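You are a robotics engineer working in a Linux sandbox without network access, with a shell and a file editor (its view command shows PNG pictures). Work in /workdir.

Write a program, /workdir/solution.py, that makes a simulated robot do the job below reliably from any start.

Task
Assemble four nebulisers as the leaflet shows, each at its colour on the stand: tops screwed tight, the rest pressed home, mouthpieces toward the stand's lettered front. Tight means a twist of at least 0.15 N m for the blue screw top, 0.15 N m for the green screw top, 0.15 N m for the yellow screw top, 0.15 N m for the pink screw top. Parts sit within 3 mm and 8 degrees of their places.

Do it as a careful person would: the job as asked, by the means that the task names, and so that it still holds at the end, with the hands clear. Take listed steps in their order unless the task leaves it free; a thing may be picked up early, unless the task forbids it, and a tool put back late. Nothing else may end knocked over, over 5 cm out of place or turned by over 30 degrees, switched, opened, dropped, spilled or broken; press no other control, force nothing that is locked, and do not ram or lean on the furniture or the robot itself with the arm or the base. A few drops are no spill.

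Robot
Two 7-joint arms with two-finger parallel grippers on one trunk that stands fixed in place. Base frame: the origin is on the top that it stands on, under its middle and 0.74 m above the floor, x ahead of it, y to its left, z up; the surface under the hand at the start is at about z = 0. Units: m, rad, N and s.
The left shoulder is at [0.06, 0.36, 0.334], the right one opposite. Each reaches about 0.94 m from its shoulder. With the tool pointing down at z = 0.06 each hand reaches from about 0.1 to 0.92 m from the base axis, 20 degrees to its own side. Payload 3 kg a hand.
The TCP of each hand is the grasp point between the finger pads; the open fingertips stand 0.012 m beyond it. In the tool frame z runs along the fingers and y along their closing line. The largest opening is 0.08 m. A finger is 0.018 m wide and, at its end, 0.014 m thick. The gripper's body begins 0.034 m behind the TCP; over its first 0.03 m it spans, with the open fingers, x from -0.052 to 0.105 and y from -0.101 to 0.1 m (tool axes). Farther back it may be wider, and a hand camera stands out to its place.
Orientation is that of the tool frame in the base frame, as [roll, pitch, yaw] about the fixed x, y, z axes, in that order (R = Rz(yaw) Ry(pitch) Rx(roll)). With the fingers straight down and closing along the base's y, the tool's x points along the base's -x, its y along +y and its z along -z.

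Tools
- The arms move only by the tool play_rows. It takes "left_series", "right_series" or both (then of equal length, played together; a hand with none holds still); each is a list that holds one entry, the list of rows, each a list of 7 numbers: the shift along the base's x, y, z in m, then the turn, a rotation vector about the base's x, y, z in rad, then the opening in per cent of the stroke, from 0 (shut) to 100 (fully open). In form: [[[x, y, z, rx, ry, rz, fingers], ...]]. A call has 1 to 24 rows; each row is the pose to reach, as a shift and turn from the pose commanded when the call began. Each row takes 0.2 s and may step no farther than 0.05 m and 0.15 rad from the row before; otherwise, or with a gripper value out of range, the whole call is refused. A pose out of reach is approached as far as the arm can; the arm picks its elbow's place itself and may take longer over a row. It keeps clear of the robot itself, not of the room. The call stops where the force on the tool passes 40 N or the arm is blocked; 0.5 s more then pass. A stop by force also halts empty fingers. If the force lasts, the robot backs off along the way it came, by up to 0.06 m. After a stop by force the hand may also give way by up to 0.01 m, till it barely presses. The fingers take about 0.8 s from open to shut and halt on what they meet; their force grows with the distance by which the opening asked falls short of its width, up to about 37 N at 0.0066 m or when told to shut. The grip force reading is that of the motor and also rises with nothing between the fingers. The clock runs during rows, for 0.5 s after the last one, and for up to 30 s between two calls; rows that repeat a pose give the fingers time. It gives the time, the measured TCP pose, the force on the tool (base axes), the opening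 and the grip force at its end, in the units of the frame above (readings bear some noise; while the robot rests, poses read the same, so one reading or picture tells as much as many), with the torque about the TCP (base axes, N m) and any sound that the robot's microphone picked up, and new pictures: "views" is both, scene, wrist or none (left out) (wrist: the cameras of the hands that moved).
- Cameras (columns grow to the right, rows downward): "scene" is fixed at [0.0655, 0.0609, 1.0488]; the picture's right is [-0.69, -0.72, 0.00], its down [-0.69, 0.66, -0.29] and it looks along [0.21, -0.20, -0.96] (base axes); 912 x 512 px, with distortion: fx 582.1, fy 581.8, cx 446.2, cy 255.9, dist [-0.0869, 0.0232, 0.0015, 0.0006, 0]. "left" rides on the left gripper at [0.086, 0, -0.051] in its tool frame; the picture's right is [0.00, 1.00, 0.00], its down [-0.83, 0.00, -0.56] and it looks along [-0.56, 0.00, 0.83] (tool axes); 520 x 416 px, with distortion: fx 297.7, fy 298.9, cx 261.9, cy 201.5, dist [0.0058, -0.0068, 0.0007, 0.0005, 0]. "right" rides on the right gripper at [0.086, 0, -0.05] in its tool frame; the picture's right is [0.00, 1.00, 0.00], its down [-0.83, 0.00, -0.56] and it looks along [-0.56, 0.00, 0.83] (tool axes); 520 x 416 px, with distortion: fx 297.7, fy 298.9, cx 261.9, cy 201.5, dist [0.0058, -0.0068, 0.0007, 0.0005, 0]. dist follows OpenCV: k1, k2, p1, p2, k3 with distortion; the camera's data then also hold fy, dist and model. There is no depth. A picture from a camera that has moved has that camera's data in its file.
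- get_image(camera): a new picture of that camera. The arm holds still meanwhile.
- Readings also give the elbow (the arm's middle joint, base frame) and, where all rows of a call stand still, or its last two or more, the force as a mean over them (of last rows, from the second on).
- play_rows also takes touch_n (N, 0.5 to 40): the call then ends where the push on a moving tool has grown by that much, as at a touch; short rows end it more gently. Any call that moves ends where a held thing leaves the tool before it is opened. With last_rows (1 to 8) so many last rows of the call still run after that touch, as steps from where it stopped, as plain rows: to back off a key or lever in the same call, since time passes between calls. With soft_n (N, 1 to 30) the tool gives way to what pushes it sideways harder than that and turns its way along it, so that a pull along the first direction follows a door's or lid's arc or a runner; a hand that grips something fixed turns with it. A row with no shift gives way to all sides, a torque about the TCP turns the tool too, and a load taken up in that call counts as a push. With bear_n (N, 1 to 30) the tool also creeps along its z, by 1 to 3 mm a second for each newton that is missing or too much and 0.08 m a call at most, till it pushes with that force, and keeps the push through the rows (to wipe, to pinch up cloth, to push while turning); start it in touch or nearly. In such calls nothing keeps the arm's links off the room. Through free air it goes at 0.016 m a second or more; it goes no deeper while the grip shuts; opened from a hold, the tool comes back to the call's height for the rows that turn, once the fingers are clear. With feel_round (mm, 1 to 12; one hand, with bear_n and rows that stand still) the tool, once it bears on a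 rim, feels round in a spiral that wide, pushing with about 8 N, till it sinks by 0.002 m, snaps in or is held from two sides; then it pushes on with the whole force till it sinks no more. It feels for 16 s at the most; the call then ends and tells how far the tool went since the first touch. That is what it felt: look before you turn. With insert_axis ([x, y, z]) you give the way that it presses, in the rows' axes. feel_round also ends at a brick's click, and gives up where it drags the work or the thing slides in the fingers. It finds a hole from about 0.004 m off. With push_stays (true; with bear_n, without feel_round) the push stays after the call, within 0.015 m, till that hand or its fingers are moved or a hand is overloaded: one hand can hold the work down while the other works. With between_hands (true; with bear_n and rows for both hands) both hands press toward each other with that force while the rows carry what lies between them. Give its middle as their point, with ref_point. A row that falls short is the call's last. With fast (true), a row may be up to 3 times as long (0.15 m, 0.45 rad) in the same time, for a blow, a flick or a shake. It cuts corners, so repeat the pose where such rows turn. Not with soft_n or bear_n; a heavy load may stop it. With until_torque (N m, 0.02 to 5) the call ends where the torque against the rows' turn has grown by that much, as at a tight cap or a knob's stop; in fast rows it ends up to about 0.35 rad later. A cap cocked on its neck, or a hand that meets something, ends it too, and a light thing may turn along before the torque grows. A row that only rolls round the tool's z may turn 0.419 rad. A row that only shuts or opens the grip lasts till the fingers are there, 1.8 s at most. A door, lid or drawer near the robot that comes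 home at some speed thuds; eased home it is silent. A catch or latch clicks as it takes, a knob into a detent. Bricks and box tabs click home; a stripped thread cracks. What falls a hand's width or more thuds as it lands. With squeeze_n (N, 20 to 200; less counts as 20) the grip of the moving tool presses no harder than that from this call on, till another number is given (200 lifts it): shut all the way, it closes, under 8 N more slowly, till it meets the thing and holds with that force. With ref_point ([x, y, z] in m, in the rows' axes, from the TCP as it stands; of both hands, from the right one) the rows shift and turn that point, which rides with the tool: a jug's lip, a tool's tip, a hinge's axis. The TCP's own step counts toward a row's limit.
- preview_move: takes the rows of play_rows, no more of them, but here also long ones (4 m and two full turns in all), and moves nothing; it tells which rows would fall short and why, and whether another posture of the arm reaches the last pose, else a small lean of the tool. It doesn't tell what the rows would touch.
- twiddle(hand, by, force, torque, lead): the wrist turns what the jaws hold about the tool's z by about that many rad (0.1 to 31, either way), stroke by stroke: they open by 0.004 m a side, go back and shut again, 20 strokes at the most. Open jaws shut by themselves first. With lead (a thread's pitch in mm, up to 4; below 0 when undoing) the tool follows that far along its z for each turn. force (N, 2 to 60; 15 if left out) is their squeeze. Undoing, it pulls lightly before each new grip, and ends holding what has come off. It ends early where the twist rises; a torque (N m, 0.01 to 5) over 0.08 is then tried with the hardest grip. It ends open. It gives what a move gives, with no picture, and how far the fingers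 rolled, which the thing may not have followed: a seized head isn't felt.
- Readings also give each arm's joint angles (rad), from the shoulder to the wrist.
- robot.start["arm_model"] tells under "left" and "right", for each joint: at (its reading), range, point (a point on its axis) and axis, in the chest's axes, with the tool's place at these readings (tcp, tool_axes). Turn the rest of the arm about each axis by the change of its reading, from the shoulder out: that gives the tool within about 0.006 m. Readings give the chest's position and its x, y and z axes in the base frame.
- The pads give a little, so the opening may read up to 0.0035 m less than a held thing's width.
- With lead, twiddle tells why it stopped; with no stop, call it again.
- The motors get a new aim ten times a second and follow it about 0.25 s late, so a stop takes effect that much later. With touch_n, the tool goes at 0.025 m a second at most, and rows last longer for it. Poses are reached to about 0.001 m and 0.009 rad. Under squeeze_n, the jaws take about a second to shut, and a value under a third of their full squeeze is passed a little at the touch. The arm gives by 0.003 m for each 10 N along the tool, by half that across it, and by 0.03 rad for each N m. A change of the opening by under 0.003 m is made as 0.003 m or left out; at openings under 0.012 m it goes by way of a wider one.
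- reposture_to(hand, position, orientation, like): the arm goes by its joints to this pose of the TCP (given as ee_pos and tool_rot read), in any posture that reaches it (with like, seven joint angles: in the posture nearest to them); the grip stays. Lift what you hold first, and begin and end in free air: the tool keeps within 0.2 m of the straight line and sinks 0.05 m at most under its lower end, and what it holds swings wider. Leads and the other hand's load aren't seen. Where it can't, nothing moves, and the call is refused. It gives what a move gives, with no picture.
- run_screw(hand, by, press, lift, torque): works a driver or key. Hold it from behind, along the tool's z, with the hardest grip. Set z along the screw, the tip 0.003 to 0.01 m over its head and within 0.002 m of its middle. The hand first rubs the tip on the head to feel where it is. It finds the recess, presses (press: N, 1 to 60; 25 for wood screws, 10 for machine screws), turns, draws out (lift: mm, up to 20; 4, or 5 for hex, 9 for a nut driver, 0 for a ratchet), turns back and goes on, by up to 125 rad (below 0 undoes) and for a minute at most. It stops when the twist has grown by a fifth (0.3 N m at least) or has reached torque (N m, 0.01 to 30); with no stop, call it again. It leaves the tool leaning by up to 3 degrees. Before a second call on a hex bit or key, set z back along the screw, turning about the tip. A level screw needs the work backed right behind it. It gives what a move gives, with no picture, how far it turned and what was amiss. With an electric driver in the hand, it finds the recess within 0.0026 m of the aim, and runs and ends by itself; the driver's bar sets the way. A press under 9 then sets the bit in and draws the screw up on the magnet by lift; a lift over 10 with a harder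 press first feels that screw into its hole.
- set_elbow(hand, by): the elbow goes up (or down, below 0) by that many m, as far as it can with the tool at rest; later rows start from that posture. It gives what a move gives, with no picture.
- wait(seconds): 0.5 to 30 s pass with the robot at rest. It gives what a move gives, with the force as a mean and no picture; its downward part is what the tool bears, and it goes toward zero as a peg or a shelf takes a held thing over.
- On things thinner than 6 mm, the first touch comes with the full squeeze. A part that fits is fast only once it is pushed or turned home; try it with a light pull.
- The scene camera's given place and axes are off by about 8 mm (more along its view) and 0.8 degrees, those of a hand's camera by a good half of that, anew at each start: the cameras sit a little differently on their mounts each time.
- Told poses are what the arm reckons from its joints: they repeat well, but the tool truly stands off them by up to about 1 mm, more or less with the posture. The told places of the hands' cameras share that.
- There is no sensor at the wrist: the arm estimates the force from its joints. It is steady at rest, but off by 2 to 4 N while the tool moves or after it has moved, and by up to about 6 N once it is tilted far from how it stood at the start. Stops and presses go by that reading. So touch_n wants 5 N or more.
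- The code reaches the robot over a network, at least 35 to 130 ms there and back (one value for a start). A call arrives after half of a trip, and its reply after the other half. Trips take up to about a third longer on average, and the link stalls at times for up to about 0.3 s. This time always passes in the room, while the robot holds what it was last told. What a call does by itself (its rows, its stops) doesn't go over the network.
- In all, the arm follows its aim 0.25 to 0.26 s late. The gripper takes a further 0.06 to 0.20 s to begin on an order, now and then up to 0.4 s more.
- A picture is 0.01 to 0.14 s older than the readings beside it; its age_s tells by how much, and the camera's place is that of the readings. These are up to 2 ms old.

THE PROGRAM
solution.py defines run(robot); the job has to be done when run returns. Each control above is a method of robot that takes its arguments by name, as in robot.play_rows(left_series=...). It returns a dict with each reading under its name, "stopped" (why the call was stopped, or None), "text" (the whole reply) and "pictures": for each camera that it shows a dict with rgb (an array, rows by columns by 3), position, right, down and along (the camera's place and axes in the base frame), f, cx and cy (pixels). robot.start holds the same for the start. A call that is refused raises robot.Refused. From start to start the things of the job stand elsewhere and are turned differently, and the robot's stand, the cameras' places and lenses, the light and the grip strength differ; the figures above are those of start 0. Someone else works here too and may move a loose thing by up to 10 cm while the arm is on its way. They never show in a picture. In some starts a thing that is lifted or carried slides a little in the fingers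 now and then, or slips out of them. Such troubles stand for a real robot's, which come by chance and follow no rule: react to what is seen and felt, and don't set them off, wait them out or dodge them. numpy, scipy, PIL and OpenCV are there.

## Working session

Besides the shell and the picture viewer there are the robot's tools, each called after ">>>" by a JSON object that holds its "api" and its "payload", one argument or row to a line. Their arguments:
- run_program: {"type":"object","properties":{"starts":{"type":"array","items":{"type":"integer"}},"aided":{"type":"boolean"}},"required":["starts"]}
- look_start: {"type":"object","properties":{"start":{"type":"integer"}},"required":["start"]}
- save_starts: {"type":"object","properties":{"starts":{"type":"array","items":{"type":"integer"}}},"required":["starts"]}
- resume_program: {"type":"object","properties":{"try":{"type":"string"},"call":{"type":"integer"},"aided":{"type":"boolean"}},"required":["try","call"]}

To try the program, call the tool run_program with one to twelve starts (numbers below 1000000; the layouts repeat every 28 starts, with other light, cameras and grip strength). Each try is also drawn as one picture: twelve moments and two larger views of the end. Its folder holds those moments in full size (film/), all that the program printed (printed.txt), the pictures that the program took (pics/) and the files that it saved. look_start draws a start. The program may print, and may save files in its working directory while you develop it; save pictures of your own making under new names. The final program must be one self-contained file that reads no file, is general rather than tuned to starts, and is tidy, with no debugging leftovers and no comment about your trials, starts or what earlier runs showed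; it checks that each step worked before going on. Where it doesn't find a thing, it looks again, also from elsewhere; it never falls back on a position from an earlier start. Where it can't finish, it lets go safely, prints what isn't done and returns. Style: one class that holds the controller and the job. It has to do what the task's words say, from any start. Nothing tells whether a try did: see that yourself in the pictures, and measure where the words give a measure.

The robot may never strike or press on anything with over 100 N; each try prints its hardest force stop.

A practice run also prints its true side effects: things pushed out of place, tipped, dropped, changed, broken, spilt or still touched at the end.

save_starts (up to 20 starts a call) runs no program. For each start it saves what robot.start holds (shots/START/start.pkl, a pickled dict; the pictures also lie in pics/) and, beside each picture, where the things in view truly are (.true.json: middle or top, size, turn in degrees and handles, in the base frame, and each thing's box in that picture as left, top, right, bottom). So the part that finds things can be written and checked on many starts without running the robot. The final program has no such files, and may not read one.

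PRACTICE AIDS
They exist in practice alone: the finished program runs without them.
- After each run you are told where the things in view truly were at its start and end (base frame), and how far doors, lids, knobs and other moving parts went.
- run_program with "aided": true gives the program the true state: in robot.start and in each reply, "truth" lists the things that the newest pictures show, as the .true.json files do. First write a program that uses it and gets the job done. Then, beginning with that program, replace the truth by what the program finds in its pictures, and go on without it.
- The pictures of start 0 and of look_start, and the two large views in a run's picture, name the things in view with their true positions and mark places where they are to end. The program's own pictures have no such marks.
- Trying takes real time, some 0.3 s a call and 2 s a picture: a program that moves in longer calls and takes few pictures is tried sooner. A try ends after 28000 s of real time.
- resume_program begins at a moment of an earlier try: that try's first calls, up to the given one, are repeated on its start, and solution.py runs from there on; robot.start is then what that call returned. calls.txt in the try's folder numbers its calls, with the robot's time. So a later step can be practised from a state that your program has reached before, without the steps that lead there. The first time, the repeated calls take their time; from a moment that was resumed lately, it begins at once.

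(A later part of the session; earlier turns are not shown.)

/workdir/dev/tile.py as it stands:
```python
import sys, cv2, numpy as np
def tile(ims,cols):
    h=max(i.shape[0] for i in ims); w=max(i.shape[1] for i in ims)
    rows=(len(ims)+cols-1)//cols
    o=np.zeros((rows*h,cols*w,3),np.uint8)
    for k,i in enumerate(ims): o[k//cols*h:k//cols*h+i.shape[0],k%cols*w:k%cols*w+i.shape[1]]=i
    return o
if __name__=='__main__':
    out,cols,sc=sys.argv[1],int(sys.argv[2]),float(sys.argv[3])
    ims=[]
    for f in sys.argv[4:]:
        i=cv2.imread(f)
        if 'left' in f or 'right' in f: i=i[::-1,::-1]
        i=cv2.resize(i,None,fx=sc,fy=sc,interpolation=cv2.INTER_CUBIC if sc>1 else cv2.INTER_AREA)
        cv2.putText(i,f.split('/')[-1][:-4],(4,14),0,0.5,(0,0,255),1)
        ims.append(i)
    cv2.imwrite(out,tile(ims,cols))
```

```bash
cd /workdir && cat src/70_job.py
```

```text
    # ---- Handling ----

    def reach(self, hand, p, R=None, within=0.0007):
        if not self.move(hand, p, R, within):
            raise RuntimeError("a pose is out of reach")

    def go(self, hand, q):
        if not self.travel(hand, q):
            raise RuntimeError("there is no clear way for the arm")

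    def feel(self, hand, rise, touch=9, stride=0.002):
        """Go slowly up or down until something resists; tell whether it did."""
        return bool(self.play(hand, rise * UP, stride=stride, still=0, touch_n=touch))

    def rise(self, hand, height):
        self.move(hand, self.pose(hand)[0] + height * UP, within=0.01)

    def glances(self, hand):
        """Views from either side of where a hand stands, and from farther back if it leans."""
        (p, R), room, views = self.pose(hand), self.room(), []
        back = -0.06 * R[:, 2] * [1, 1, 0]
        for side in (1, -1):
            aside = 0.035 * side * R[:, 1]
            clear = (at for at in (p + back + aside, p + back, p + aside)
                     if self.hand_gap(at, R, self.width(hand), room) > 0.008
                     and np.isfinite(self.chain(hand, [(p, R), (at, R)], room)[0]))
            self.move(hand, next(clear, p), R)
            views.append(self.look(hand))
        self.move(hand, p, R)
        return views

    def refit(self, views, part, reach):
        """Follow a part in close views; tell how far it was off."""
        fallen = tilt_of(part) > 0.05
        tipping = 0.05 * (fallen or part.p[2] > 0.03)
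        play = [0.01, 0.01, 0.002, tipping, tipping, 0.2 * (fallen or part.kind == "mouthpiece")]
        seen = self.fit(views, part, play, reach, self.things(part), swell=0.6)
        last = self.fit(views[-1:], seen, [0.001] * 3 + [0] * 3, 0.002, self.things(part), swell=1)
        if (last if last.seen > 20 else seen).score < 0.4:
            raise RuntimeError("a part is not where it was")
        off = length(middle_of(seen) - middle_of(part))
        part.p, part.R = seen.p, seen.R
        return off

    def in_hand(self, view):
        """The held part as a view shows it."""
        twist = 0.02 * (self.held.kind == "mouthpiece" or abs(self.held.lean) > 0.1)
        play = [0.0005, 0.0003, 0.003, 0.003, 0.02, twist]
        return self.fit([view], view.held[0], play, 0.007, [self.stand], axes=view.R, rounds=9)

    def has_slid(self, view):
        """Make sure that the part is still held; tell whether it has slid, and follow it if so."""
        held = self.held
        if abs(self.width(held.hand) - held.width) > 0.005 + 0.1 * held.width:
            raise RuntimeError("the fingers don't hold the part as they should")
        seen = self.in_hand(view)
        before, now = (self.project(view, skin_of(part)[:, :3]) for part in (view.held[0], seen))
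        slid = seen.score > 0.5 and length(now - before).max() > 5
        if slid:
            held.p, held.R, view.held = (seen.p - view.p) @ view.R, view.R.T @ seen.R, [seen]
        return slid

    def grip(self, part, way):
        """Look closely at a part and take hold of it; return False if the way has to be planned anew."""
        held, take, hand = way.held, way.take, way.held.hand
        self.shunned.append((hand, take.p, take.R))
        self.fingers(hand, take.opening)
        if not self.travel(hand, take.q):
            return False
        views = self.glances(hand)
        for reach, within in ((0.01, 0.002), (0.003, 0.0005)):
            if self.refit(views, part, reach) > 0.005:
                self.shunned.pop()
                return False
            p, R = self.holding(held, part)
            above = max(0.01, skin_of(part)[:, 2].max() + 0.022 - p[2])
            if not self.move(hand, p + above * UP, turn("z", rotvec(R @ take.R.T)[2]) @ take.R, within):
                return False
            views += [self.look(hand)] if len(views) == 2 else []
        if self.feel(hand, -above, 12, 0.003):
            raise RuntimeError("the fingers met something on the way down")
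        self.fingers(hand, 0)
        if abs(self.width(hand) - held.width) > 0.004:
            self.fingers(hand, take.opening)
            raise RuntimeError("the fingers missed the part")
        p, R = self.pose(hand)
        held.p, held.R = (part.p - p) @ R, R.T @ part.R
        # Closing, the fingers bring the part's axis midway between them.
        held.p[1] -= (held.p - held.R[:, 2] * (held.p @ held.R[:, 2]))[1]
        self.parts = [other for other in self.parts if other is not part]
        self.held = held
        return True

    def carry(self, goals):
        """Take the held part over the handiest of the goals; return the way to put it there, and a view."""
        hand = self.held.hand
        for _ in range(5):
            put = self.put(self.held, goals, self.room(), self.joints(hand))
            if put is None:
                break
            if self.travel(hand, put.q):
                view = self.look(hand)
                if self.has_slid(view):
                    continue
                self.shunned.append((hand, put.p, put.R))
                return put, view
            self.shunned.append((hand, put.p, put.R))
        raise RuntimeError("there is nowhere to put the part")

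    def let_go(self, part):
        """Open a little so that the part settles, then as far as it takes to back away along the fingers."""
        hand, self.held = self.held.hand, None
        self.parts.append(part)
        self.opening[hand] = self.width(hand) + 0.004
        self.play(hand, still=4)
        (p, R), room = self.pose(hand), self.room()
        way_out = np.linspace(p, p - RETREAT * R[:, 2], 6)
        self.fingers(hand, max(np.linspace(self.width(hand) + 0.005, STROKE, 8), key=lambda opening: min(
            0.004, *(self.hand_gap(at, R, opening, room) for at in way_out)) - 0.02 * opening))
        self.move(hand, way_out[-1], within=0.01, stride=0.012)

    def set_down(self, goals):
        """Put the held part on the table and see how it stands."""
        hand = self.held.hand
        put, _ = self.carry(goals)
        self.reach(hand, put.p + 0.025 * UP, put.R, 0.002)
        self.feel(hand, -0.036, 6, 0.0015)
        part = self.carried()
        if tilt_of(part) < 0.4:
            part.R = righted(part.R)
        part.p[2] += self.ground(part.p)[2] - skin_of(part)[:, 2].min()
        self.let_go(part)
        self.refit([self.look(hand)], part, 0.008)

    def put_aside(self):
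        """Set the held part down, upright if that can be done."""
        self.held.width = self.width(self.held.hand)
        tilts = STANDING + [(tilt_of(self.carried()), 12), (np.pi / 2, 15)]
        self.set_down(partial(self.table_goals, self.places(), tilts))

    # ---- Assembling ----

    def sight_stand(self, views, reach):
        """Follow the stand in close views; tell whether it is where it was."""
        level = moved(self.stand, np.append(self.stand.p[:2], SLAB_TOP), self.stand.R)
        stand = self.fit(views, level, [0.005, 0.005, 0.001, 0, 0, 0.03], reach, self.parts)
        if stand.score > 0.45:
            self.stand = stand
        return stand.score > 0.45

    def sight_place(self, views, kind, colour):
        """A part's place as the nebuliser under it shows it."""
        stack = Record(**{**vars(self.stand), "colour": colour})
        return self.place_of(kind, colour, self.fit(views, stack, [0.001, 0.001, 0.0003, 0, 0, 0], 0.002, self.parts))

    def line_up(self, kind, colour, views):
        """Bring the held part over its place, just above the tip that it goes over."""
        place = self.sight_place(views, kind, colour)
        if kind != "mouthpiece":
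            place.R = righted(self.carried().R)
        place.p[2] += MOUTHS[kind] - SEATS[kind] + 0.005
        self.reach(self.held.hand, *self.holding(self.held, place), 0.0004 if len(views) > 1 else 0.002)

    def proud(self, kind):
        """How far the held part is above its seat."""
        return self.carried().p[2] - SEATS[kind] - self.stand.p[2] + SLAB_TOP

    def insert(self, kind):
        """Lower the held part onto its place, feeling for it if need be; tell whether it went on."""
        hand = self.held.hand
        slack = 0.0075
        self.sounds = ""
        self.feel(hand, -self.proud(kind) - 0.005)
        if self.proud(kind) > slack:
            self.play(hand, still=5, bear_n=10, feel_round=3, insert_axis=[0, 0, -1])
            if self.proud(kind) < MOUTHS[kind] - SEATS[kind] - 0.002:
                self.feel(hand, -self.proud(kind) - 0.005)
        return self.proud(kind) < slack

    def relax(self, hand):
        """Take back most of the push that a press leaves in the arm."""
        self.play(hand, GIVE * max(0, self.now[hand + "_contact_force"][2] - 4) * UP)

    def resists(self, hand):
        """Whether the held part withstands a light pull."""
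        before = self.pose(hand)[0][2]
        self.play(hand, 0.0035 * UP, stride=0.001, still=2)
        fast = self.pose(hand)[0][2] - before < 0.0014
        self.play(hand, -0.0035 * UP)
        return fast

    def press(self, hand):
        """Press the held part down until it snaps home, harder if need be; tell whether it is fast."""
        if "snap" not in self.sounds:
            self.play(hand, still=12, bear_n=29, soft_n=4, insert_axis=[0, 0, -1])
            self.relax(hand)
        if "snap" not in self.sounds:
            self.feel(hand, -0.014, 32, 0.0006)
            self.relax(hand)
        return "snap" in self.sounds or self.resists(hand)

    def set_on(self, kind, colour):
        """Carry the held part to its place, put it on and press it home."""
        hand = self.held.hand
        for _ in range(5):
            put, view = self.carry(partial(self.seat_goals, kind, colour))
            before = self.place_of(kind, colour).p
            if not self.sight_stand([view], 0.008):
                self.regain_stand(hand)
            elif length(self.place_of(kind, colour).p - before) < 0.006:
                self.line_up(kind, colour, [view])
                views = [view, self.look(hand)]
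                self.has_slid(views[1])
                if self.sight_stand(views[1:], 0.003) and self.sight_stand(views, 0.003):
                    self.line_up(kind, colour, views)
                    if self.insert(kind) and (kind in ("cone", "top") or self.press(hand)):
                        return
                self.rise(hand, put.p[2] + put.rise - self.pose(hand)[0][2])
        raise RuntimeError("the part would not go on")

    def tighten(self, top):
        """Screw a top down by its skirt; tell whether the twist was reached."""
        room = self.room(without=top)
        height, width = SKIRT_GRIP
        p, ways = top.p + height * UP, []
        for yaw in YAWS:
            sweep = [(p - THREAD * UP, tool(yaw - by)) for by in (0, 0.4, 0.8, 1.2)]
            if min(self.hand_gap(*pose, width + 0.022, room) for pose in sweep) > 0.001:
                for change, hand in enumerate(self.hands()):
                    cost, q = self.chain(hand, [(p + 0.05 * UP, tool(yaw)), sweep[0], sweep[-1]], room)
                    ways.append((cost + change + self.dislike(hand, p, tool(yaw)), q, hand, yaw))
        cost, q, hand, yaw = min(ways, key=lambda way: way[0], default=[np.inf] * 4)
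        if not np.isfinite(cost):
            raise RuntimeError("a top is out of reach for screwing")
        self.shunned.append((hand, p, tool(yaw)))
        self.fingers(hand, width + 0.014)
        self.go(hand, q)
        self.refit(self.glances(hand), top, 0.005)
        p = top.p + height * top.R[:, 2]
        self.reach(hand, p + 0.02 * UP, tool(yaw))
        if self.feel(hand, -0.02, 12, 0.003):
            raise RuntimeError("the fingers met something on the way down")
        for _ in range(14):
            stopped = self.call("twiddle", hand=hand, by=1.0, force=20, torque=TWIST, lead=1000 * THREAD)
            self.opening[hand] = self.width(hand)
            if stopped:
                break
            p[2] = max(self.pose(hand)[0][2], SEATS["top"] + height - 0.001)
            self.reach(hand, p, tool(yaw))
        self.rise(hand, 0.06)
        return "torque asked for" in (stopped or "")

    def judge(self, kind, colour, part):
        """Look at a part that has been put on its place, and count its step as done if it sits right."""
        hand = self.hands()[0]
        near = length(self.pose(hand)[0] - part.p) < 0.12
        views = [self.look(hand)] if near else self.inspect(middle_of(part))
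        if not (views and self.sight_stand(views, 0.005)):
            raise RuntimeError("the stand is not where it was")
        place = self.sight_place(views, kind, colour)
        play = [0.001, 0.001, 0.004, 0.05, 0.05, 0.2 * (kind == "mouthpiece")]
        seen = self.fit(views, place, play, 0.005, self.things(part), swell=1)
        off = seen.p - place.p
        if seen.score < 0.35 or length(off[:2]) > 0.003 or off[2] > 0.003 or length(rotvec(seen.R @ place.R.T)) > 0.13:
            self.fast.discard((kind, colour))
            raise RuntimeError("the part doesn't sit right")
        self.parts = [other for other in self.parts if other is not part]
        self.seated.append((kind, colour))

    def advance(self, kind, colour):
        """Do the next thing that a step needs: make its part handy, put it on, screw it down or check it."""
        place = self.place_of(kind, colour)
        part = min((part for part in self.parts if (part.kind, part.colour) == (kind, place.colour)),
                   key=lambda part: length(part.p - place.p) + tilt_of(part), default=None)
        if part is None:
            raise RuntimeError("the part is not to be seen")
        placed = length(part.p - place.p) < 0.009 and tilt_of(part) < 0.2
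        if placed and ((kind, colour) in self.fast or (kind == "top" and self.tighten(part))):
            self.fast.add((kind, colour))
            self.judge(kind, colour, part)
            return
        self.fast.discard((kind, colour))
        goals = partial(self.seat_goals, kind, colour)
        direct = tilt_of(part) < 0.3 and self.way(part, (0, 0.2, -0.2, 0.35, -0.35, 0.5, -0.5), goals)
        way = direct or self.way_round(part)
        if not way:
            raise RuntimeError("the part is out of reach")
        hand = way.held.hand
        if not self.grip(part, way):
            return
        if not (placed and self.resists(hand)):
            self.rise(hand, way.take.rise)
            if not direct:
                self.set_down(way.goals)
                return
            self.set_on(kind, colour)
        if kind != "top":
            self.fast.add((kind, colour))
        self.let_go(self.place_of(kind, colour) if kind != "top" else self.carried())

    # ---- The job ----

    def stand_up(self):
        """Work on a part that lies, before the nebulisers grow into the hand's way; tell whether one was handy."""
        for part in self.parts:
            way = tilt_of(part) > 0.3 and self.way_round(part)
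            if way:
                if self.grip(part, way):
                    self.rise(way.held.hand, way.take.rise)
                    self.set_down(way.goals)
                return True
        return False

    def wake(self):
        """Lift both hands and draw them back from the wall."""
        for hand in SIDE:
            x, y, z = self.pose(hand)[0]
            self.move(hand, np.array([min(x, 0.38), y, max(z, 0.34)]), within=0.01)

    def withdraw(self):
        """After a mishap: lift the hand clear, and see whether it still holds its part."""
        hand = self.hands()[0]
        self.stale = True
        with suppress(RuntimeError):
            self.play(hand, max(0, 0.17 - self.pose(hand)[0][2]) * UP, stride=0.02, still=4)
        if self.held and self.width(self.held.hand) < 0.004:
            self.held = None

    def do_step(self, kind, colour):
        """Keep at a step until it is done or patience runs out; tell whether it is done."""
        self.shunned, self.bumps = [], np.zeros((0, 4))
        patience, chores = 36, 4
        while (kind, colour) not in self.seated and patience > 0:
            patience -= 1
            try:
                if self.held:
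                    self.put_aside()
                if self.stale:
                    self.take_stock()
                chores -= 1
                if chores < 0 or not self.stand_up():
                    chores = 0
                    self.advance(kind, colour)
            except (RuntimeError, self.robot.Refused) as trouble:
                print(f"{colour} {kind}: {trouble}")
                patience -= 2
                self.withdraw()
        return (kind, colour) in self.seated

    def work(self):
        with suppress(RuntimeError):
            self.wake()
        for step in STEPS:
            if not self.do_step(*step):
                print("not done:", ", ".join(f"{colour} {kind}" for kind, colour in STEPS[len(self.seated):]))
                break
        with suppress(RuntimeError):
            if self.held:
                self.feel(self.held.hand, -self.pose(self.held.hand)[0][2], 6)
                self.let_go(self.carried())
        for hand in self.hands():
            with suppress(RuntimeError):
                self.travel(hand, self.rest[hand])


def run(robot):
    Nebulisers(robot).work()
```

```bash
cd /workdir && cat dev/wrap.py dev/off.py dev/ed.py build.sh; cat /tmp/t8.py; cat runs/032_start29/trace.txt | cut -c1-220
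```

```text
# ---- DEV WRAPPER ----
import pickle as _pk, zlib as _z, base64 as _b, time as _tm, traceback as _tb
np.set_printoptions(precision=1, suppress=True, linewidth=220)
_F = open('trace.txt', 'w'); _S = {}; _H = []; _STOP = 99; _T = [0]; _MAXT = 12
def _L(n, *a):
    print('%4d %6.1f' % (n.robot.count, n.now['time']), *a, file=_F, flush=True)
class _Robot:
    def __init__(s, r): s.r = r; s.start = r.start; s.Refused = r.Refused; s.count = 0; s.pics = []; s.truth = {}
    def __getattr__(s, name):
        def f(**k):
            try:
                out = getattr(s.r, name)(**k)
            except s.Refused as e:
                print('%4d' % s.count, '      REFUSED', name, k.get('hand'), np.round(k.get('position', 0), 3).tolist(), np.round(k.get('like', 0), 2).tolist(), 'from', np.round(s.n.joints(k.get('hand', 'left')), 2).tolist(), str(e)[:260], file=_F, flush=True)
                raise
            s.count += 1
            if name == 'reposture_to' and abs(np.array(out[k['hand'] + '_joint angles']) - k['like']).max() > 0.35:
                print('%4d' % s.count, '      other posture', np.round(k['like'], 2).tolist(), np.round(out[k['hand'] + '_joint angles'], 2).tolist(), file=_F, flush=True)
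            if name == 'get_image':
                s.pics.append((s.count, s.n.tag, k['camera'], {**{a: b for a, b in s.n.now.items() if a not in ('pictures', 'truth', 'text')}, **out}))
                s.truth = out.get('truth', [])
            elif out.get('stopped') or out.get('heard') or name == 'twiddle' or 'bear_n' in k:
                h = k.get('hand') or [x for x in SIDE if x + '_series' in k][0] if name != 'wait' else s.n.hands()[0]
                print('%4d %6.1f' % (s.count, out['time']), '   >', name, h[0], [x for x in k if x not in ('hand', 'views', 'position', 'like', 'orientation', 'insert_axis') and 'series' not in x][:2], np.array(out[h + '_ee_pos']) * 1000, 'F', out[h + '_contact_force'], 'w', out[h + '_grip_width'], 'q7 %.2f' % out[h + '_joint angles'][6],
                      {x: str(out[x]).replace('the force on the tool changed by as much as was asked', 'touch')[:90].split('; the comm')[0] for x in out if out[x] and not any(x.startswith(y) for y in ('left', 'right', 'chest', 'text', 'pictures', 'truth', 'time', 'stops so', 'stopped ('))}, file=_F, flush=True)
            return out
        return f
def _d(x):
    if isinstance(x, Record):
        if hasattr(x, 'take'): return 'way %s lean %.2f cost %.1f+%.1f take %s put %s' % (x.held.hand, x.held.lean, x.take.cost, x.put.cost, x.take.p * 1000, x.put.p * 1000)
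        if hasattr(x, 'kind'): return '%s %s %s tilt %.1f yaw %.1f sc %.2f/%d' % (x.colour, x.kind, x.p * 1000, np.degrees(tilt_of(x)), np.degrees(np.arctan2(x.R[1, 0], x.R[0, 0])), getattr(x, 'score', 0), getattr(x, 'seen', 0))
        return '.'
    if isinstance(x, (list, tuple, partial)) : return '.'
    return str(x)
def _truth(n, r):
    return ['truth-est %s z %s yaw %s tilt %s' % ((q['centre'] - middle_of(r)) * 1000, q['foot_top_z'], q['yaw'], q['tilt']) for q in n.robot.truth if length(middle_of(r) - q['centre']) < 0.01]
def _wrap(name):
    g = getattr(Nebulisers, name)
    def f(n, *a, **k):
        if name == 'advance' or (name == 'stand_up' and any(tilt_of(p) > 0.3 for p in n.parts)):
            if len(n.seated) >= _STOP or _T[0] > _MAXT: raise KeyboardInterrupt
            n.tag = ' '.join(a) or 'stand_up'; _L(n, '==', n.tag)
            _S[n.robot.count] = _z.compress(_pk.dumps({k: v for k, v in vars(n).items() if k not in ('robot', 'now', '_last')})), {k: v for k, v in n.now.items() if k not in ('pictures', 'truth', 'text')}
        if name == 'take_stock': n.tag = 'stock'
        t = _tm.process_time()
        try: r = g(n, *a, **k)
        except RuntimeError:
            if name in ('refit', 'judge'):
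                _L(n, '  ', name, 'FAILED', _d(n._last), 'truth', [(q['name'], q['centre'], q['tilt']) for q in n.robot.truth if length(middle_of(n._last) - q['centre']) < 0.03])
            raise
        t = _tm.process_time() - t
        if name == 'fit': n._last = r; return r
        if name == 'take_stock':
            _L(n, 'stock cpu %.0f' % t, _d(n.stand), 'bay %.3f %.3f' % (n.bay.x, n.bay.y), 'missing', n.missing(), ' '.join('%s%s:%.2f%s' % (p.colour[0], p.kind[:3], p.score, '(%d)' % np.degrees(tilt_of(p)) if tilt_of(p) > 0.05 else '') for p in n.parts))
        elif name == 'route':
            if r is None: _L(n, '   no route', a[0], np.round(n.joints(a[0]), 2).tolist(), np.round(a[1], 2).tolist())
        elif name == 'in_hand':
            v = a[0]; loc = lambda x: (x - v.p) @ v.R * 1000; c = n.carried()
            px = length(n.project(v, skin_of(c)[:, :3]) - n.project(v, skin_of(r)[:, :3])).max()
            tr = [(loc(np.array(q['centre'])), q['tilt']) for q in n.robot.truth if length(middle_of(c) - q['centre']) < 0.015]
            _L(n, '  in_hand px %.1f sc %.2f/%d' % (px, r.score, r.seen), 'mid', loc(middle_of(c)), '->', loc(middle_of(r)), 'tilt %.1f -> %.1f' % (np.degrees(tilt_of(c)), np.degrees(tilt_of(r))), 'truth', *tr[:1])
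            _H.append((n.robot.count, Record(**vars(n.held)), tr))
        elif name == 'sight_stand': _L(n, ' ', name, r, _d(n.stand))
        elif name == 'insert': _L(n, ' ', name, r, 'proud %.1f' % (1000 * n.proud(a[0])))
        elif name == 'press': _L(n, ' ', name, r, 'proud %.1f' % (1000 * n.proud(n.held.kind)))
        elif name == 'grip': _L(n, ' ', name, r, _d(n.held) if r else '', 'w %.4f' % n.width(a[1].held.hand))
        elif name == 'find_parts':
            if r: _L(n, '  doubts', [np.round(x * 1000).astype(int).tolist() for x in r], [_d(p) for p in n.parts if tilt_of(p) > 0.05 or p.score < 0.66])
        elif name == 'refit': _L(n, '  refit off %.1f' % (1000 * r), _d(moved(n._last, a[1].p, a[1].R)), *_truth(n, a[1]))
        elif name == 'judge': _L(n, '  judge', _d(n._last), 'off', (n._last.p - n.place_of(*a[:2]).p) * 1000, *_truth(n, n._last))
        elif name not in ('advance', 'stand_up'): _L(n, ' ', name, _d(r), 'cpu %.0f' % t if t > 3 else '')
        return r
    setattr(Nebulisers, name, f)
for _m in ('fit', 'route', 'advance', 'take_stock', 'way', 'refit', 'in_hand', 'grip', 'sight_stand', 'insert', 'press', 'resists', 'tighten', 'judge', 'find_parts', 'regain_stand', 'put_aside', 'set_down', 'stand_up'):
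    if hasattr(Nebulisers, _m): _wrap(_m)
_print = print
def run(robot):
    global print
    r = _Robot(robot); n = Nebulisers(r); r.n = n; n.tag = ''
    def print(*a, **k):
        if 'file' in k: return _print(*a, **k)
        _T[0] += 1; _L(n, '!!', *a); _print(int(n.now['time']), *a)
    try:
        _setup(n); vars(n).setdefault('fast', set())
        n.work()
    except KeyboardInterrupt:
        pass
    except Exception:
        _L(n, _tb.format_exc()); _print(_tb.format_exc()[-600:])
    finally:
        [_pk.dump((r.pics[i:i + 40], n.lens), open('log%02d.pkl' % (i // 40), 'wb')) for i in range(0, len(r.pics), 40)]; _pk.dump(_S, open('states.pkl', 'wb')); _pk.dump(_H, open('held.pkl', 'wb'))
def _setup(n): pass
"""offline harness"""
import pickle, sys, glob, time, os
sys.path.insert(0,'/workdir/dev')
from tile import tile
def source():
    parts=sorted(glob.glob('/workdir/src/*.py'))
    s=''
    for f in parts:
        if os.path.basename(f).startswith('20_') and not os.path.exists('/workdir/src/10_init.py'):
            s+='''
class Nebulisers:
    def __init__(self, robot):
        self.robot, self.now, self.sounds, self.held = robot, robot.start, "", None
        self.limits = {h: np.array(robot.start["arm_model"][h]["range"]).T for h in SIDE}
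        self.opening = {h: STROKE for h in SIDE}
        self.rest = {h: np.array([-0.9, -0.35, 0, 2.5, 0, 1.0, -0.8]) for h in SIDE}
        self.casts = {h: [np.ones(3)] for h in SIDE}
        self.lens = {h: np.zeros(10) for h in SIDE}
        self.parts=[]; self.stand=None; self.fixtures=np.zeros((0,4))
'''
        s+=open(f).read()
    return s
open('/workdir/dev/_all.py','w').write(source())
exec(compile(source(),'/workdir/dev/_all.py','exec'))
np.set_printoptions(precision=2,suppress=True,linewidth=200)
class Fake:
    def __init__(s,start=1): s.start=pickle.load(open(f'/workdir/shots/{start}/start.pkl','rb'))
    def get_image(s,camera): return s.r
def mkview(n,hand,r):
    n.robot.r=r; n.now={**n.now,**r}; v=n.look(hand); v.rgb=r['pictures'][hand]['rgb']; return v
def draw(n,v,things,crop=None,sc=3,half=40,others=()):
    im=cv2.resize(np.ascontiguousarray(v.rgb[:,:,::-1]),None,fx=sc,fy=sc,interpolation=cv2.INTER_CUBIC)
    for t in things:
        _,sp,_,_=n.outline(v,t,n.covers(v,t,others))
        for u in (sp+.5)*sc-.5: cv2.circle(im,(int(round(u[0])),int(round(u[1]))),0 if sc<3 else 1,(0,0,255) if t.colour!='pink' else (0,255,255),-1)
    if crop is not None:
        c=n.project(v,crop)*sc
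        im=cv2.getRectSubPix(im,(2*half*sc,2*half*sc),(float(round(c[0]))+.5,float(round(c[1]))+.5))
    return np.ascontiguousarray(im[::-1,::-1])
import zlib
def logs(run):
    L=[pickle.load(open(f,'rb')) for f in sorted(glob.glob(f'/workdir/runs/{run}/log*.pkl'))]
    return [p for l in L for p in l[0]],L[0][1]
def load(run,call=None):
    """controller state at the last fit_part start before call, and the run's pictures"""
    pics,lens=logs(run); S=pickle.load(open(f'/workdir/runs/{run}/states.pkl','rb'))
    n=Nebulisers(Fake(int(run.split('start')[1])%28)); n.lens=lens
    if call is not None:
        c=max(k for k in S if k<=call); vars(n).update(pickle.loads(zlib.decompress(S[c][0]))); n.now={**n.now,**S[c][1]}
    return n,{c:(h,r) for c,tag,h,r in pics}
def view(n,P,c): return mkview(n,*P[c])
def show(ims,out,cols=3):
    ims=list(ims)
    while len(ims)%cols: ims.append(ims[0]*0)
    cv2.imwrite('/workdir/dev/'+out,np.vstack([np.hstack(ims[i:i+cols]) for i in range(0,len(ims),cols)]))
def D(x): return '%s %s %s tilt %.1f yaw %.1f sc %.2f/%d' % (x.colour, x.kind, x.p * 1000, np.degrees(tilt_of(x)), np.degrees(np.arctan2(x.R[1, 0], x.R[0, 0])), getattr(x, 'score', 0), getattr(x, 'seen', 0))
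def state(run,call):
    S=pickle.load(open(f'/workdir/runs/{run}/states.pkl','rb'))
    n=Nebulisers(Fake(int(run.split('start')[1])%28))
    c=max(k for k in S if k<=call); vars(n).update(pickle.loads(zlib.decompress(S[c][0]))); n.now={**n.now,**S[c][1]}
    n.bumps=np.zeros((0,4))
    if n.bay.doubt>0.1: n.furnish(0.487,{0:-.14,7:-.048,13:-.042,25:-.04}.get(int(run.split('start')[1])%28,0.05),0.015)
    return n
def topview(n,marks=(),sc=900):
    im=np.full((int(.72*sc),int(1.5*sc),3),255,np.uint8)
    px=lambda p:(int((0.7-p[1])*sc),int((0.68-p[0])*sc))
    for g in GRID[n.level]: cv2.circle(im,px(g),1,(200,255,200),-1)
    for b in n.room(): cv2.circle(im,px(b),max(1,int(b[3]*sc)),(int(min(255,b[2]*1500)),0,0),1)
    for s in SHOULDER.values(): cv2.circle(im,px(s),int(.075*sc),(0,0,0),2)
    for m in marks: cv2.circle(im,px(m),5,(0,0,255),-1)
    return im
def sub(f,a,b,cnt=1):
    f='/workdir/src/'+f if not f.startswith('/') else f
    s=open(f).read(); assert a in s,(f,a); assert cnt==0 or s.count(a)==1,('ambiguous',f,a); open(f,'w').write(s.replace(a,b))
def between(f,a,b,new):
    f='/workdir/src/'+f
    s=open(f).read(); i=s.index(a); j=s.index(b,i+1) if b else len(s); open(f,'w').write(s[:i]+new+s[j:])
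#!/bin/bash
# usage: build.sh [dev [extra.py]]
cd /workdir
cat src/*.py > solution.py
if [ "$1" = dev ]; then cat dev/wrap.py $2 >> solution.py; fi
python -m py_compile solution.py && wc -l solution.py
exec(open('/workdir/dev/off.py').read())
import warnings; warnings.simplefilter('ignore')
ims=[]
def mosaic(n,V):
    n.stand=n.find_stand(V) or n.stand
    L=n.plan(V,[np.log(v.signals['white']+10) for v in V],0); m=np.nanmedian(L,0); base=np.nanmedian(m)
    C=np.nanmedian(n.plan(V,[(v.tint*np.exp(-0.66j)).real for v in V],0),0)
    ims.append(np.clip(np.nan_to_num(128+200*(m-base)),0,255).astype(np.uint8)[::-1,::-1][20:130]); ims.append(np.clip(np.nan_to_num(60+1500*C),0,255).astype(np.uint8)[::-1,::-1][20:130])
for s,lo,hi in ((29,0,36),(29,222,261),(38,0,36),(41,0,25)):
    n,P=load(f'032_start{s}',10**5); cs=[c for c in sorted(P) if lo<=c<=hi]; V=[view(n,P,c) for c in cs]; V=[view(n,P,c) for c in cs]
    print(s,[(v.hand[0],np.round(v.at,2).tolist()) for v in V]); mosaic(n,V)
for s in (0,20,21):
    pics,lens=pickle.load(open(f'/workdir/runs/018_start{s}/log.pkl','rb'))
    n=Nebulisers(Fake(s)); V=[mkview(n,h,r) for t,h,r in pics if t=='survey']; V=[mkview(n,h,r) for t,h,r in pics if t=='survey']; mosaic(n,V)
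show(ims,'a.png',2)
  16   21.0    no route right [-0.04, -0.59, -0.03, 2.86, -0.76, 0.98, -1.17] [-0.58, -0.39, -0.32, 2.6, -0.0, 1.51, 0.21]
  32   48.3    no route left [-0.86, -0.35, -0.04, 2.5, -0.01, 1.0, -0.79] [0.65, -0.11, 0.65, 2.37, -0.58, 1.1, -1.0]
  32   48.3    no route left [-0.86, -0.35, -0.04, 2.5, -0.01, 1.0, -0.79] [0.6, -0.38, 0.64, 2.66, -0.57, 0.66, -1.48]
  32   48.3    no route left [-0.86, -0.35, -0.04, 2.5, -0.01, 1.0, -0.79] [0.08, 0.16, 0.73, 2.08, 0.33, 1.38, 0.69]
  32   48.3    no route left [-0.86, -0.35, -0.04, 2.5, -0.01, 1.0, -0.79] [0.16, -0.3, 0.64, 2.54, -0.47, 1.05, -1.06]
  32   48.3    no route left [-0.86, -0.35, -0.04, 2.5, -0.01, 1.0, -0.79] [0.46, -0.04, 0.3, 2.27, -0.42, 1.36, -0.63]
  32   48.3    no route left [-0.86, -0.35, -0.04, 2.5, -0.01, 1.0, -0.79] [0.11, -0.2, 0.05, 2.48, 0.62, 1.18, 0.87]
  32   48.3    no route left [-0.86, -0.35, -0.04, 2.5, -0.01, 1.0, -0.79] [0.03, -0.56, 0.23, 2.81, -0.52, 1.09, -1.06]
  32   48.3    no route left [-0.86, -0.35, -0.04, 2.5, -0.01, 1.0, -0.79] [0.75, -0.97, -0.52, 3.0, -1.1, 1.26, -1.18]
  32   48.3    no route left [-0.86, -0.35, -0.04, 2.5, -0.01, 1.0, -0.79] [-0.49, -0.63, -0.07, 2.87, -2.52, -0.46, -1.06]
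  32   48.3    no route left [-0.86, -0.35, -0.04, 2.5, -0.01, 1.0, -0.79] [-0.16, -0.73, 0.19, 2.87, -0.18, 1.51, -0.51]
  35   56.6    no route left [-0.6, -0.64, -0.12, 2.81, 0.14, 1.53, 0.33] [0.25, -0.45, 0.29, 2.65, 0.38, 1.49, 0.33]
  35   56.6    no route left [-0.6, -0.64, -0.12, 2.81, 0.14, 1.53, 0.33] [0.43, -0.35, 0.3, 2.56, 0.19, 1.52, 0.09]
  35   56.6    no route left [-0.6, -0.64, -0.12, 2.81, 0.14, 1.53, 0.33] [0.21, -0.64, 0.17, 2.82, 0.54, 1.42, 0.63]
  75  121.9   doubts [[267, -173, 17], [282, 271, 23], [463, -303, 13], [64, -270, 22], [253, -79, 33], [461, -156, 13]] ['green mouthpiece [ 259.7 -146.9   16. ] tilt 88.1 yaw 141.9 sc 0.86/217', 'white cone [ 462.6 -28
 114  202.0    no route right [0.4, -0.17, 0.49, 2.92, 0.28, 1.28, 0.03] [1.25, -0.25, 0.99, 2.92, -0.0, 1.24, -0.27]
 140  242.8   doubts [[280, 275, 22], [430, 336, 24], [268, -173, 16]] ['pink valve [279.9 274.9   3. ] tilt 0.0 yaw -0.0 sc 0.62/313', 'yellow cup [430.5 336.1  43.8] tilt 178.4 yaw -177.5 sc 0.96/179', 'green mouthpiec
 175  303.4   doubts [[268, -173, 16]] ['green mouthpiece [ 260.  -147.3   16.1] tilt 89.2 yaw 17.9 sc 0.89/575']
 186  341.0   doubts [[268, -173, 17]] ['green mouthpiece [ 260.3 -147.8   17.5] tilt 91.8 yaw -64.7 sc 0.85/555']
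 186  341.0 stock cpu 90 None stand [279.2  59.7  21.5] tilt 0.0 yaw -87.7 sc 0.76/821 bay 0.486 -0.174 missing [] bcup:0.96 ycup:0.95 gcup:0.95 pcup:0.94 ptop:0.93 gval:0.92 ymas:0.91 btop:0.85 gtop:0.82 pmas:0.79 yval:
 186  341.0 == stand_up
 186  341.0   way None 
 186  341.0   way way left lean 0.00 cost 2.8+1.1 take [ 260.4 -158.8   25.7] put [416.6 144.1  22.7] 
 198  383.1   refit off 1.6 green mouthpiece [ 259.4 -149.3   16.1] tilt 88.4 yaw 57.2 sc 0.88/140 truth-est [0.6 0.9 0.3] z [0.004, 0.031] yaw 43.0 tilt 89
 200  384.2   refit off 0.4 green mouthpiece [ 259.6 -149.6   15.6] tilt 87.8 yaw 47.1 sc 0.71/141 truth-est [0.5 1.2 0.6] z [0.004, 0.031] yaw 43.0 tilt 89
 203  389.3   grip True green mouthpiece [11.  -0.   9.3] tilt 92.2 yaw 42.6 sc 0.85/555 w 0.0244
 207  394.0   in_hand px 3.4 sc 0.89/109 mid [-14.7   7.5   8.5] -> [-15.    7.2   9. ] tilt 91.8 -> 93.4 truth (array([-14.4,   7.5,   8.3]), 94)
 209  399.6    > play_rows l ['touch_n'] [417.4 144.5  23.2] F [0.5, 0.0, 1.8] w 0.0244 q7 0.91 {'stopped': 'stopped in row 19 (left hand): touch', 'stopped in row 19 (left hand)': 'touch'}
 213  404.1   refit off 3.6 green mouthpiece [404.1 137.9  15.2] tilt 89.7 yaw -100.7 sc 0.91/161 truth-est [ 1.4  0.7 -2.4] z [0.0, 0.027] yaw 162.0 tilt 89
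 213  404.1   set_down None 
 213  404.1 == stand_up
 213  404.1   way way left lean 0.85 cost 1.1+9.1 take [417.1 145.5  26.4] put [435.1 151.3  20. ] cpu 17
 221  429.0   refit off 3.0 green mouthpiece [405.2 139.   11.8] tilt 89.0 yaw -76.1 sc 0.86/53 truth-est [ 0.2 -0.3  0.3] z [0.0, 0.027] yaw 162.0 tilt 89
 222  430.3    > play_rows l [] [418.6 146.4  52.9] F [1.2, -1.6, 0.7] w 0.0374 q7 0.41 {'stopped': 'stopped in row 3 (left hand): the arm was blocked', 'stopped in row 3 (left hand)': 'the arm was blocked'}
 222  430.3 !! blue cup: the arm was stopped on its way
 261  477.0   doubts [[423, 159, 17]] ['green mouthpiece [404.5 139.9  18.4] tilt 92.9 yaw 45.8 sc 0.88/140']
 273  513.9   doubts [[356, 274, 23], [424, 159, 16]] ['green valve [355.9 273.7   3. ] tilt 0.0 yaw 0.0 sc 0.61/376', 'green mouthpiece [405.  139.3  16.2] tilt 89.8 yaw 126.7 sc 0.90/453']
 273  513.9 stock cpu 37 None stand [279.8  60.   21.2] tilt 0.0 yaw -87.6 sc 0.80/798 bay 0.486 -0.186 missing [] pcup:0.98 pmas:0.97 gcup:0.96 ymas:0.94 ycup:0.90 bcup:0.88 gtop:0.88 ptop:0.87 ytop:0.86 yval:0.83 bval:
 273  513.9 == stand_up
 273  513.9   way way left lean -0.50 cost 0.5+9.1 take [418.  146.8  27.6] put [406.8  93.2  20. ] cpu 19
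 281  552.4   refit off 3.4 green mouthpiece [404.  138.5  12.8] tilt 89.0 yaw 149.7 sc 0.76/139 truth-est [1.5 0.  0. ] z [0.0, 0.027] yaw 162.0 tilt 89
 283  553.6    refit FAILED green mouthpiece [404.  138.5  12.7] tilt 89.1 yaw 149.7 sc 0.00/159 truth []
 283  553.6 !! blue cup: a part is not where it was
 323  601.6   doubts [[374, 203, 18]] ['green mouthpiece [366.6 181.2  31. ] tilt 136.0 yaw -18.4 sc 0.90/274']
 335  635.8   doubts [[374, 204, 18]] ['green mouthpiece [367.1 181.8  31. ] tilt 136.0 yaw -18.5 sc 0.95/453']
 335  635.8 stock cpu 37 None stand [279.4  59.9  22. ] tilt 0.0 yaw -87.6 sc 0.78/712 bay 0.516 0.084 missing [] ycup:0.97 pcup:0.97 gcup:0.97 ymas:0.95 bcup:0.94 pmas:0.91 gval:0.87 ytop:0.87 ptop:0.86 gtop:0.85 yval:0
 335  635.8 == stand_up
 335  635.8   way None 
 335  635.8   way way left lean 0.00 cost 1.2+0.4 take [370.4 191.8  28.7] put [336.4 552.8  25.7] 
 343  665.5   refit off 4.6 green mouthpiece [366.7 180.9  26.8] tilt 136.7 yaw -18.4 sc 0.75/157 truth-est [ 0.9  1.3 -0.2] z [-0.02, 0.046] yaw -19.0 tilt 138
 345  666.7   refit off 0.6 green mouthpiece [367.  181.4  26.8] tilt 137.9 yaw -18.5 sc 0.74/173 truth-est [0.7 1.  0.3] z [-0.02, 0.046] yaw -19.0 tilt 138
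 351  674.9   grip True green mouthpiece [-10.   -0.1  -2.6] tilt 42.0 yaw 90.4 sc 0.95/453 w 0.0254
 356  681.5   in_hand px 3.6 sc 0.75/173 mid [12.7  0.2 11.6] -> [13.6  0.1 12. ] tilt 135.8 -> 135.3 truth (array([13.9, -0. , 11.4]), 135)
 358  687.4    > play_rows l ['touch_n'] [340.6 557.7  23.9] F [1.1, -2.3, 1.8] w 0.0252 q7 -1.37 {'stopped': 'stopped in row 20 (left hand): touch', 'stopped in row 20 (left hand)': 'touch'}
 362  691.7   refit off 3.9 green mouthpiece [346.8 554.2  29.4] tilt 132.3 yaw 58.6 sc 0.95/174 truth-est [ 1.7 -0.8 -4.6] z [-0.02, 0.046] yaw 59.0 tilt 138
 362  691.7   set_down None 
 362  691.7 == cup blue
 362  691.7   way way left lean 0.00 cost 2.1+2.1 take [355.2 394.1  33. ] put [274.7 172.3  53. ] 
 363  693.8    no route left [-0.07, 0.08, -0.51, 2.88, 0.04, 0.2, -1.14] [1.88, 0.66, -1.63, 2.93, 1.25, 0.7, -0.94]
 363  693.8   grip False  w 0.0483
 363  693.8 == cup blue
 363  693.8   way way left lean 0.00 cost 2.2+2.1 take [355.2 394.1  33. ] put [274.7 172.3  53. ] 
 364  695.8    no route left [-0.07, 0.08, -0.51, 2.88, 0.04, 0.2, -1.14] [1.88, 0.65, -1.64, 2.93, 1.25, 0.7, -1.72]
 364  695.8   grip False  w 0.0483
 364  695.8 == cup blue
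 364  695.8   way way left lean 0.00 cost 2.2+2.3 take [355.2 394.1  33. ] put [274.7 172.3  53. ] 
 365  697.8    no route left [-0.07, 0.08, -0.51, 2.88, 0.04, 0.2, -1.14] [1.86, 1.05, -1.55, 2.91, 1.46, 1.06, 0.03]
 365  697.8   grip False  w 0.0483
 365  697.8 == cup blue
 365  697.8   way way left lean 0.00 cost 2.2+2.1 take [355.2 394.1  33. ] put [274.7 172.3  53. ] 
 366  699.6    no route left [-0.07, 0.08, -0.51, 2.88, 0.04, 0.2, -1.14] [1.88, 0.65, -1.64, 2.93, 1.24, 0.69, -2.5]
 366  699.6   grip False  w 0.0483
 366  699.6 == cup blue
 366  699.6   way way left lean 0.00 cost 2.6+1.8 take [355.2 394.1  33. ] put [274.7 172.3  53. ] 
 374  710.9   refit off 1.8 blue cup [354.4 395.7   3.5] tilt 0.0 yaw -0.0 sc 0.66/120 truth-est [ 0.6 -0.7  1.4] z [0.004, 0.045] yaw -90.0 tilt 0
 376  712.1   refit off 0.5 blue cup [354.3 395.8   3. ] tilt 0.0 yaw -0.0 sc 0.62/120 truth-est [ 0.7 -0.8  1.8] z [0.004, 0.045] yaw -90.0 tilt 0
 379  717.6   grip True blue cup [-0.5 -0.1 30. ] tilt 179.7 yaw -15.0 sc 0.94/289 w 0.0349
 384  724.6   in_hand px 2.3 sc 0.90/94 mid [-0.4 -0.   9.8] -> [-0.2 -0.4 10.1] tilt 0.1 -> 0.2 truth (array([ 0.4, -0.6,  8.6]), 0)
 384  724.6   sight_stand True None stand [280.1  61.6  20.7] tilt 0.0 yaw -87.4 sc 0.97/186
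 386  725.8   in_hand px 3.4 sc 0.88/92 mid [-0.4 -0.   9.8] -> [ 0.1 -0.4 10.1] tilt 0.2 -> 0.1 truth (array([-0.1, -0. ,  8.4]), 0)
 386  725.8   sight_stand True None stand [280.1  61.6  20.4] tilt 0.0 yaw -87.4 sc 0.97/184
 386  725.8   sight_stand True None stand [280.   61.6  20.4] tilt 0.0 yaw -87.4 sc 0.99/371
 391  732.6    > play_rows l ['touch_n'] [274.3 174.1  52.3] F [0.9, -0.7, 1.3] w 0.0349 q7 -1.15 {'stopped': 'stopped in row 11 (left hand): touch', 'stopped in row 11 (left hand)': 'touch'}
 391  732.6   insert True proud 2.0
 392  735.8    > play_rows l ['bear_n', 'soft_n'] [274.4 174.4  51. ] F [-2.3, -1.1, 28.4] w 0.0349 q7 -1.17 {'heard': 'snap'}
 393  736.8   press True proud 0.7
 396  741.7 == cup blue
 397  741.7   sight_stand True None stand [279.9  61.8  20.9] tilt 0.0 yaw -87.4 sc 0.97/177
 397  741.7   judge blue cup [274.7 174.1  22. ] tilt 0.6 yaw -87.4 sc 0.96/108 off [-0.2 -0.   1.1] truth-est [-0.5 -0.3  0.9] z [0.022, 0.063] yaw -133.0 tilt 0
```

```bash
cd /workdir && python - <<'E'
import cv2,numpy as np,glob
ims=[]
for s in (0,1,7,10,13,20):
    f=glob.glob(f'shots/{s}/pics/*scene.png')[0]
    ims.append(cv2.resize(cv2.imread(f),None,fx=0.8,fy=0.8))
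cv2.imwrite('dev/b.png',np.vstack([np.hstack(ims[i:i+2]) for i in (0,2,4)]))
E
python /tmp/t8.py >/dev/null; ls shots | wc -l
```

```text
28
```

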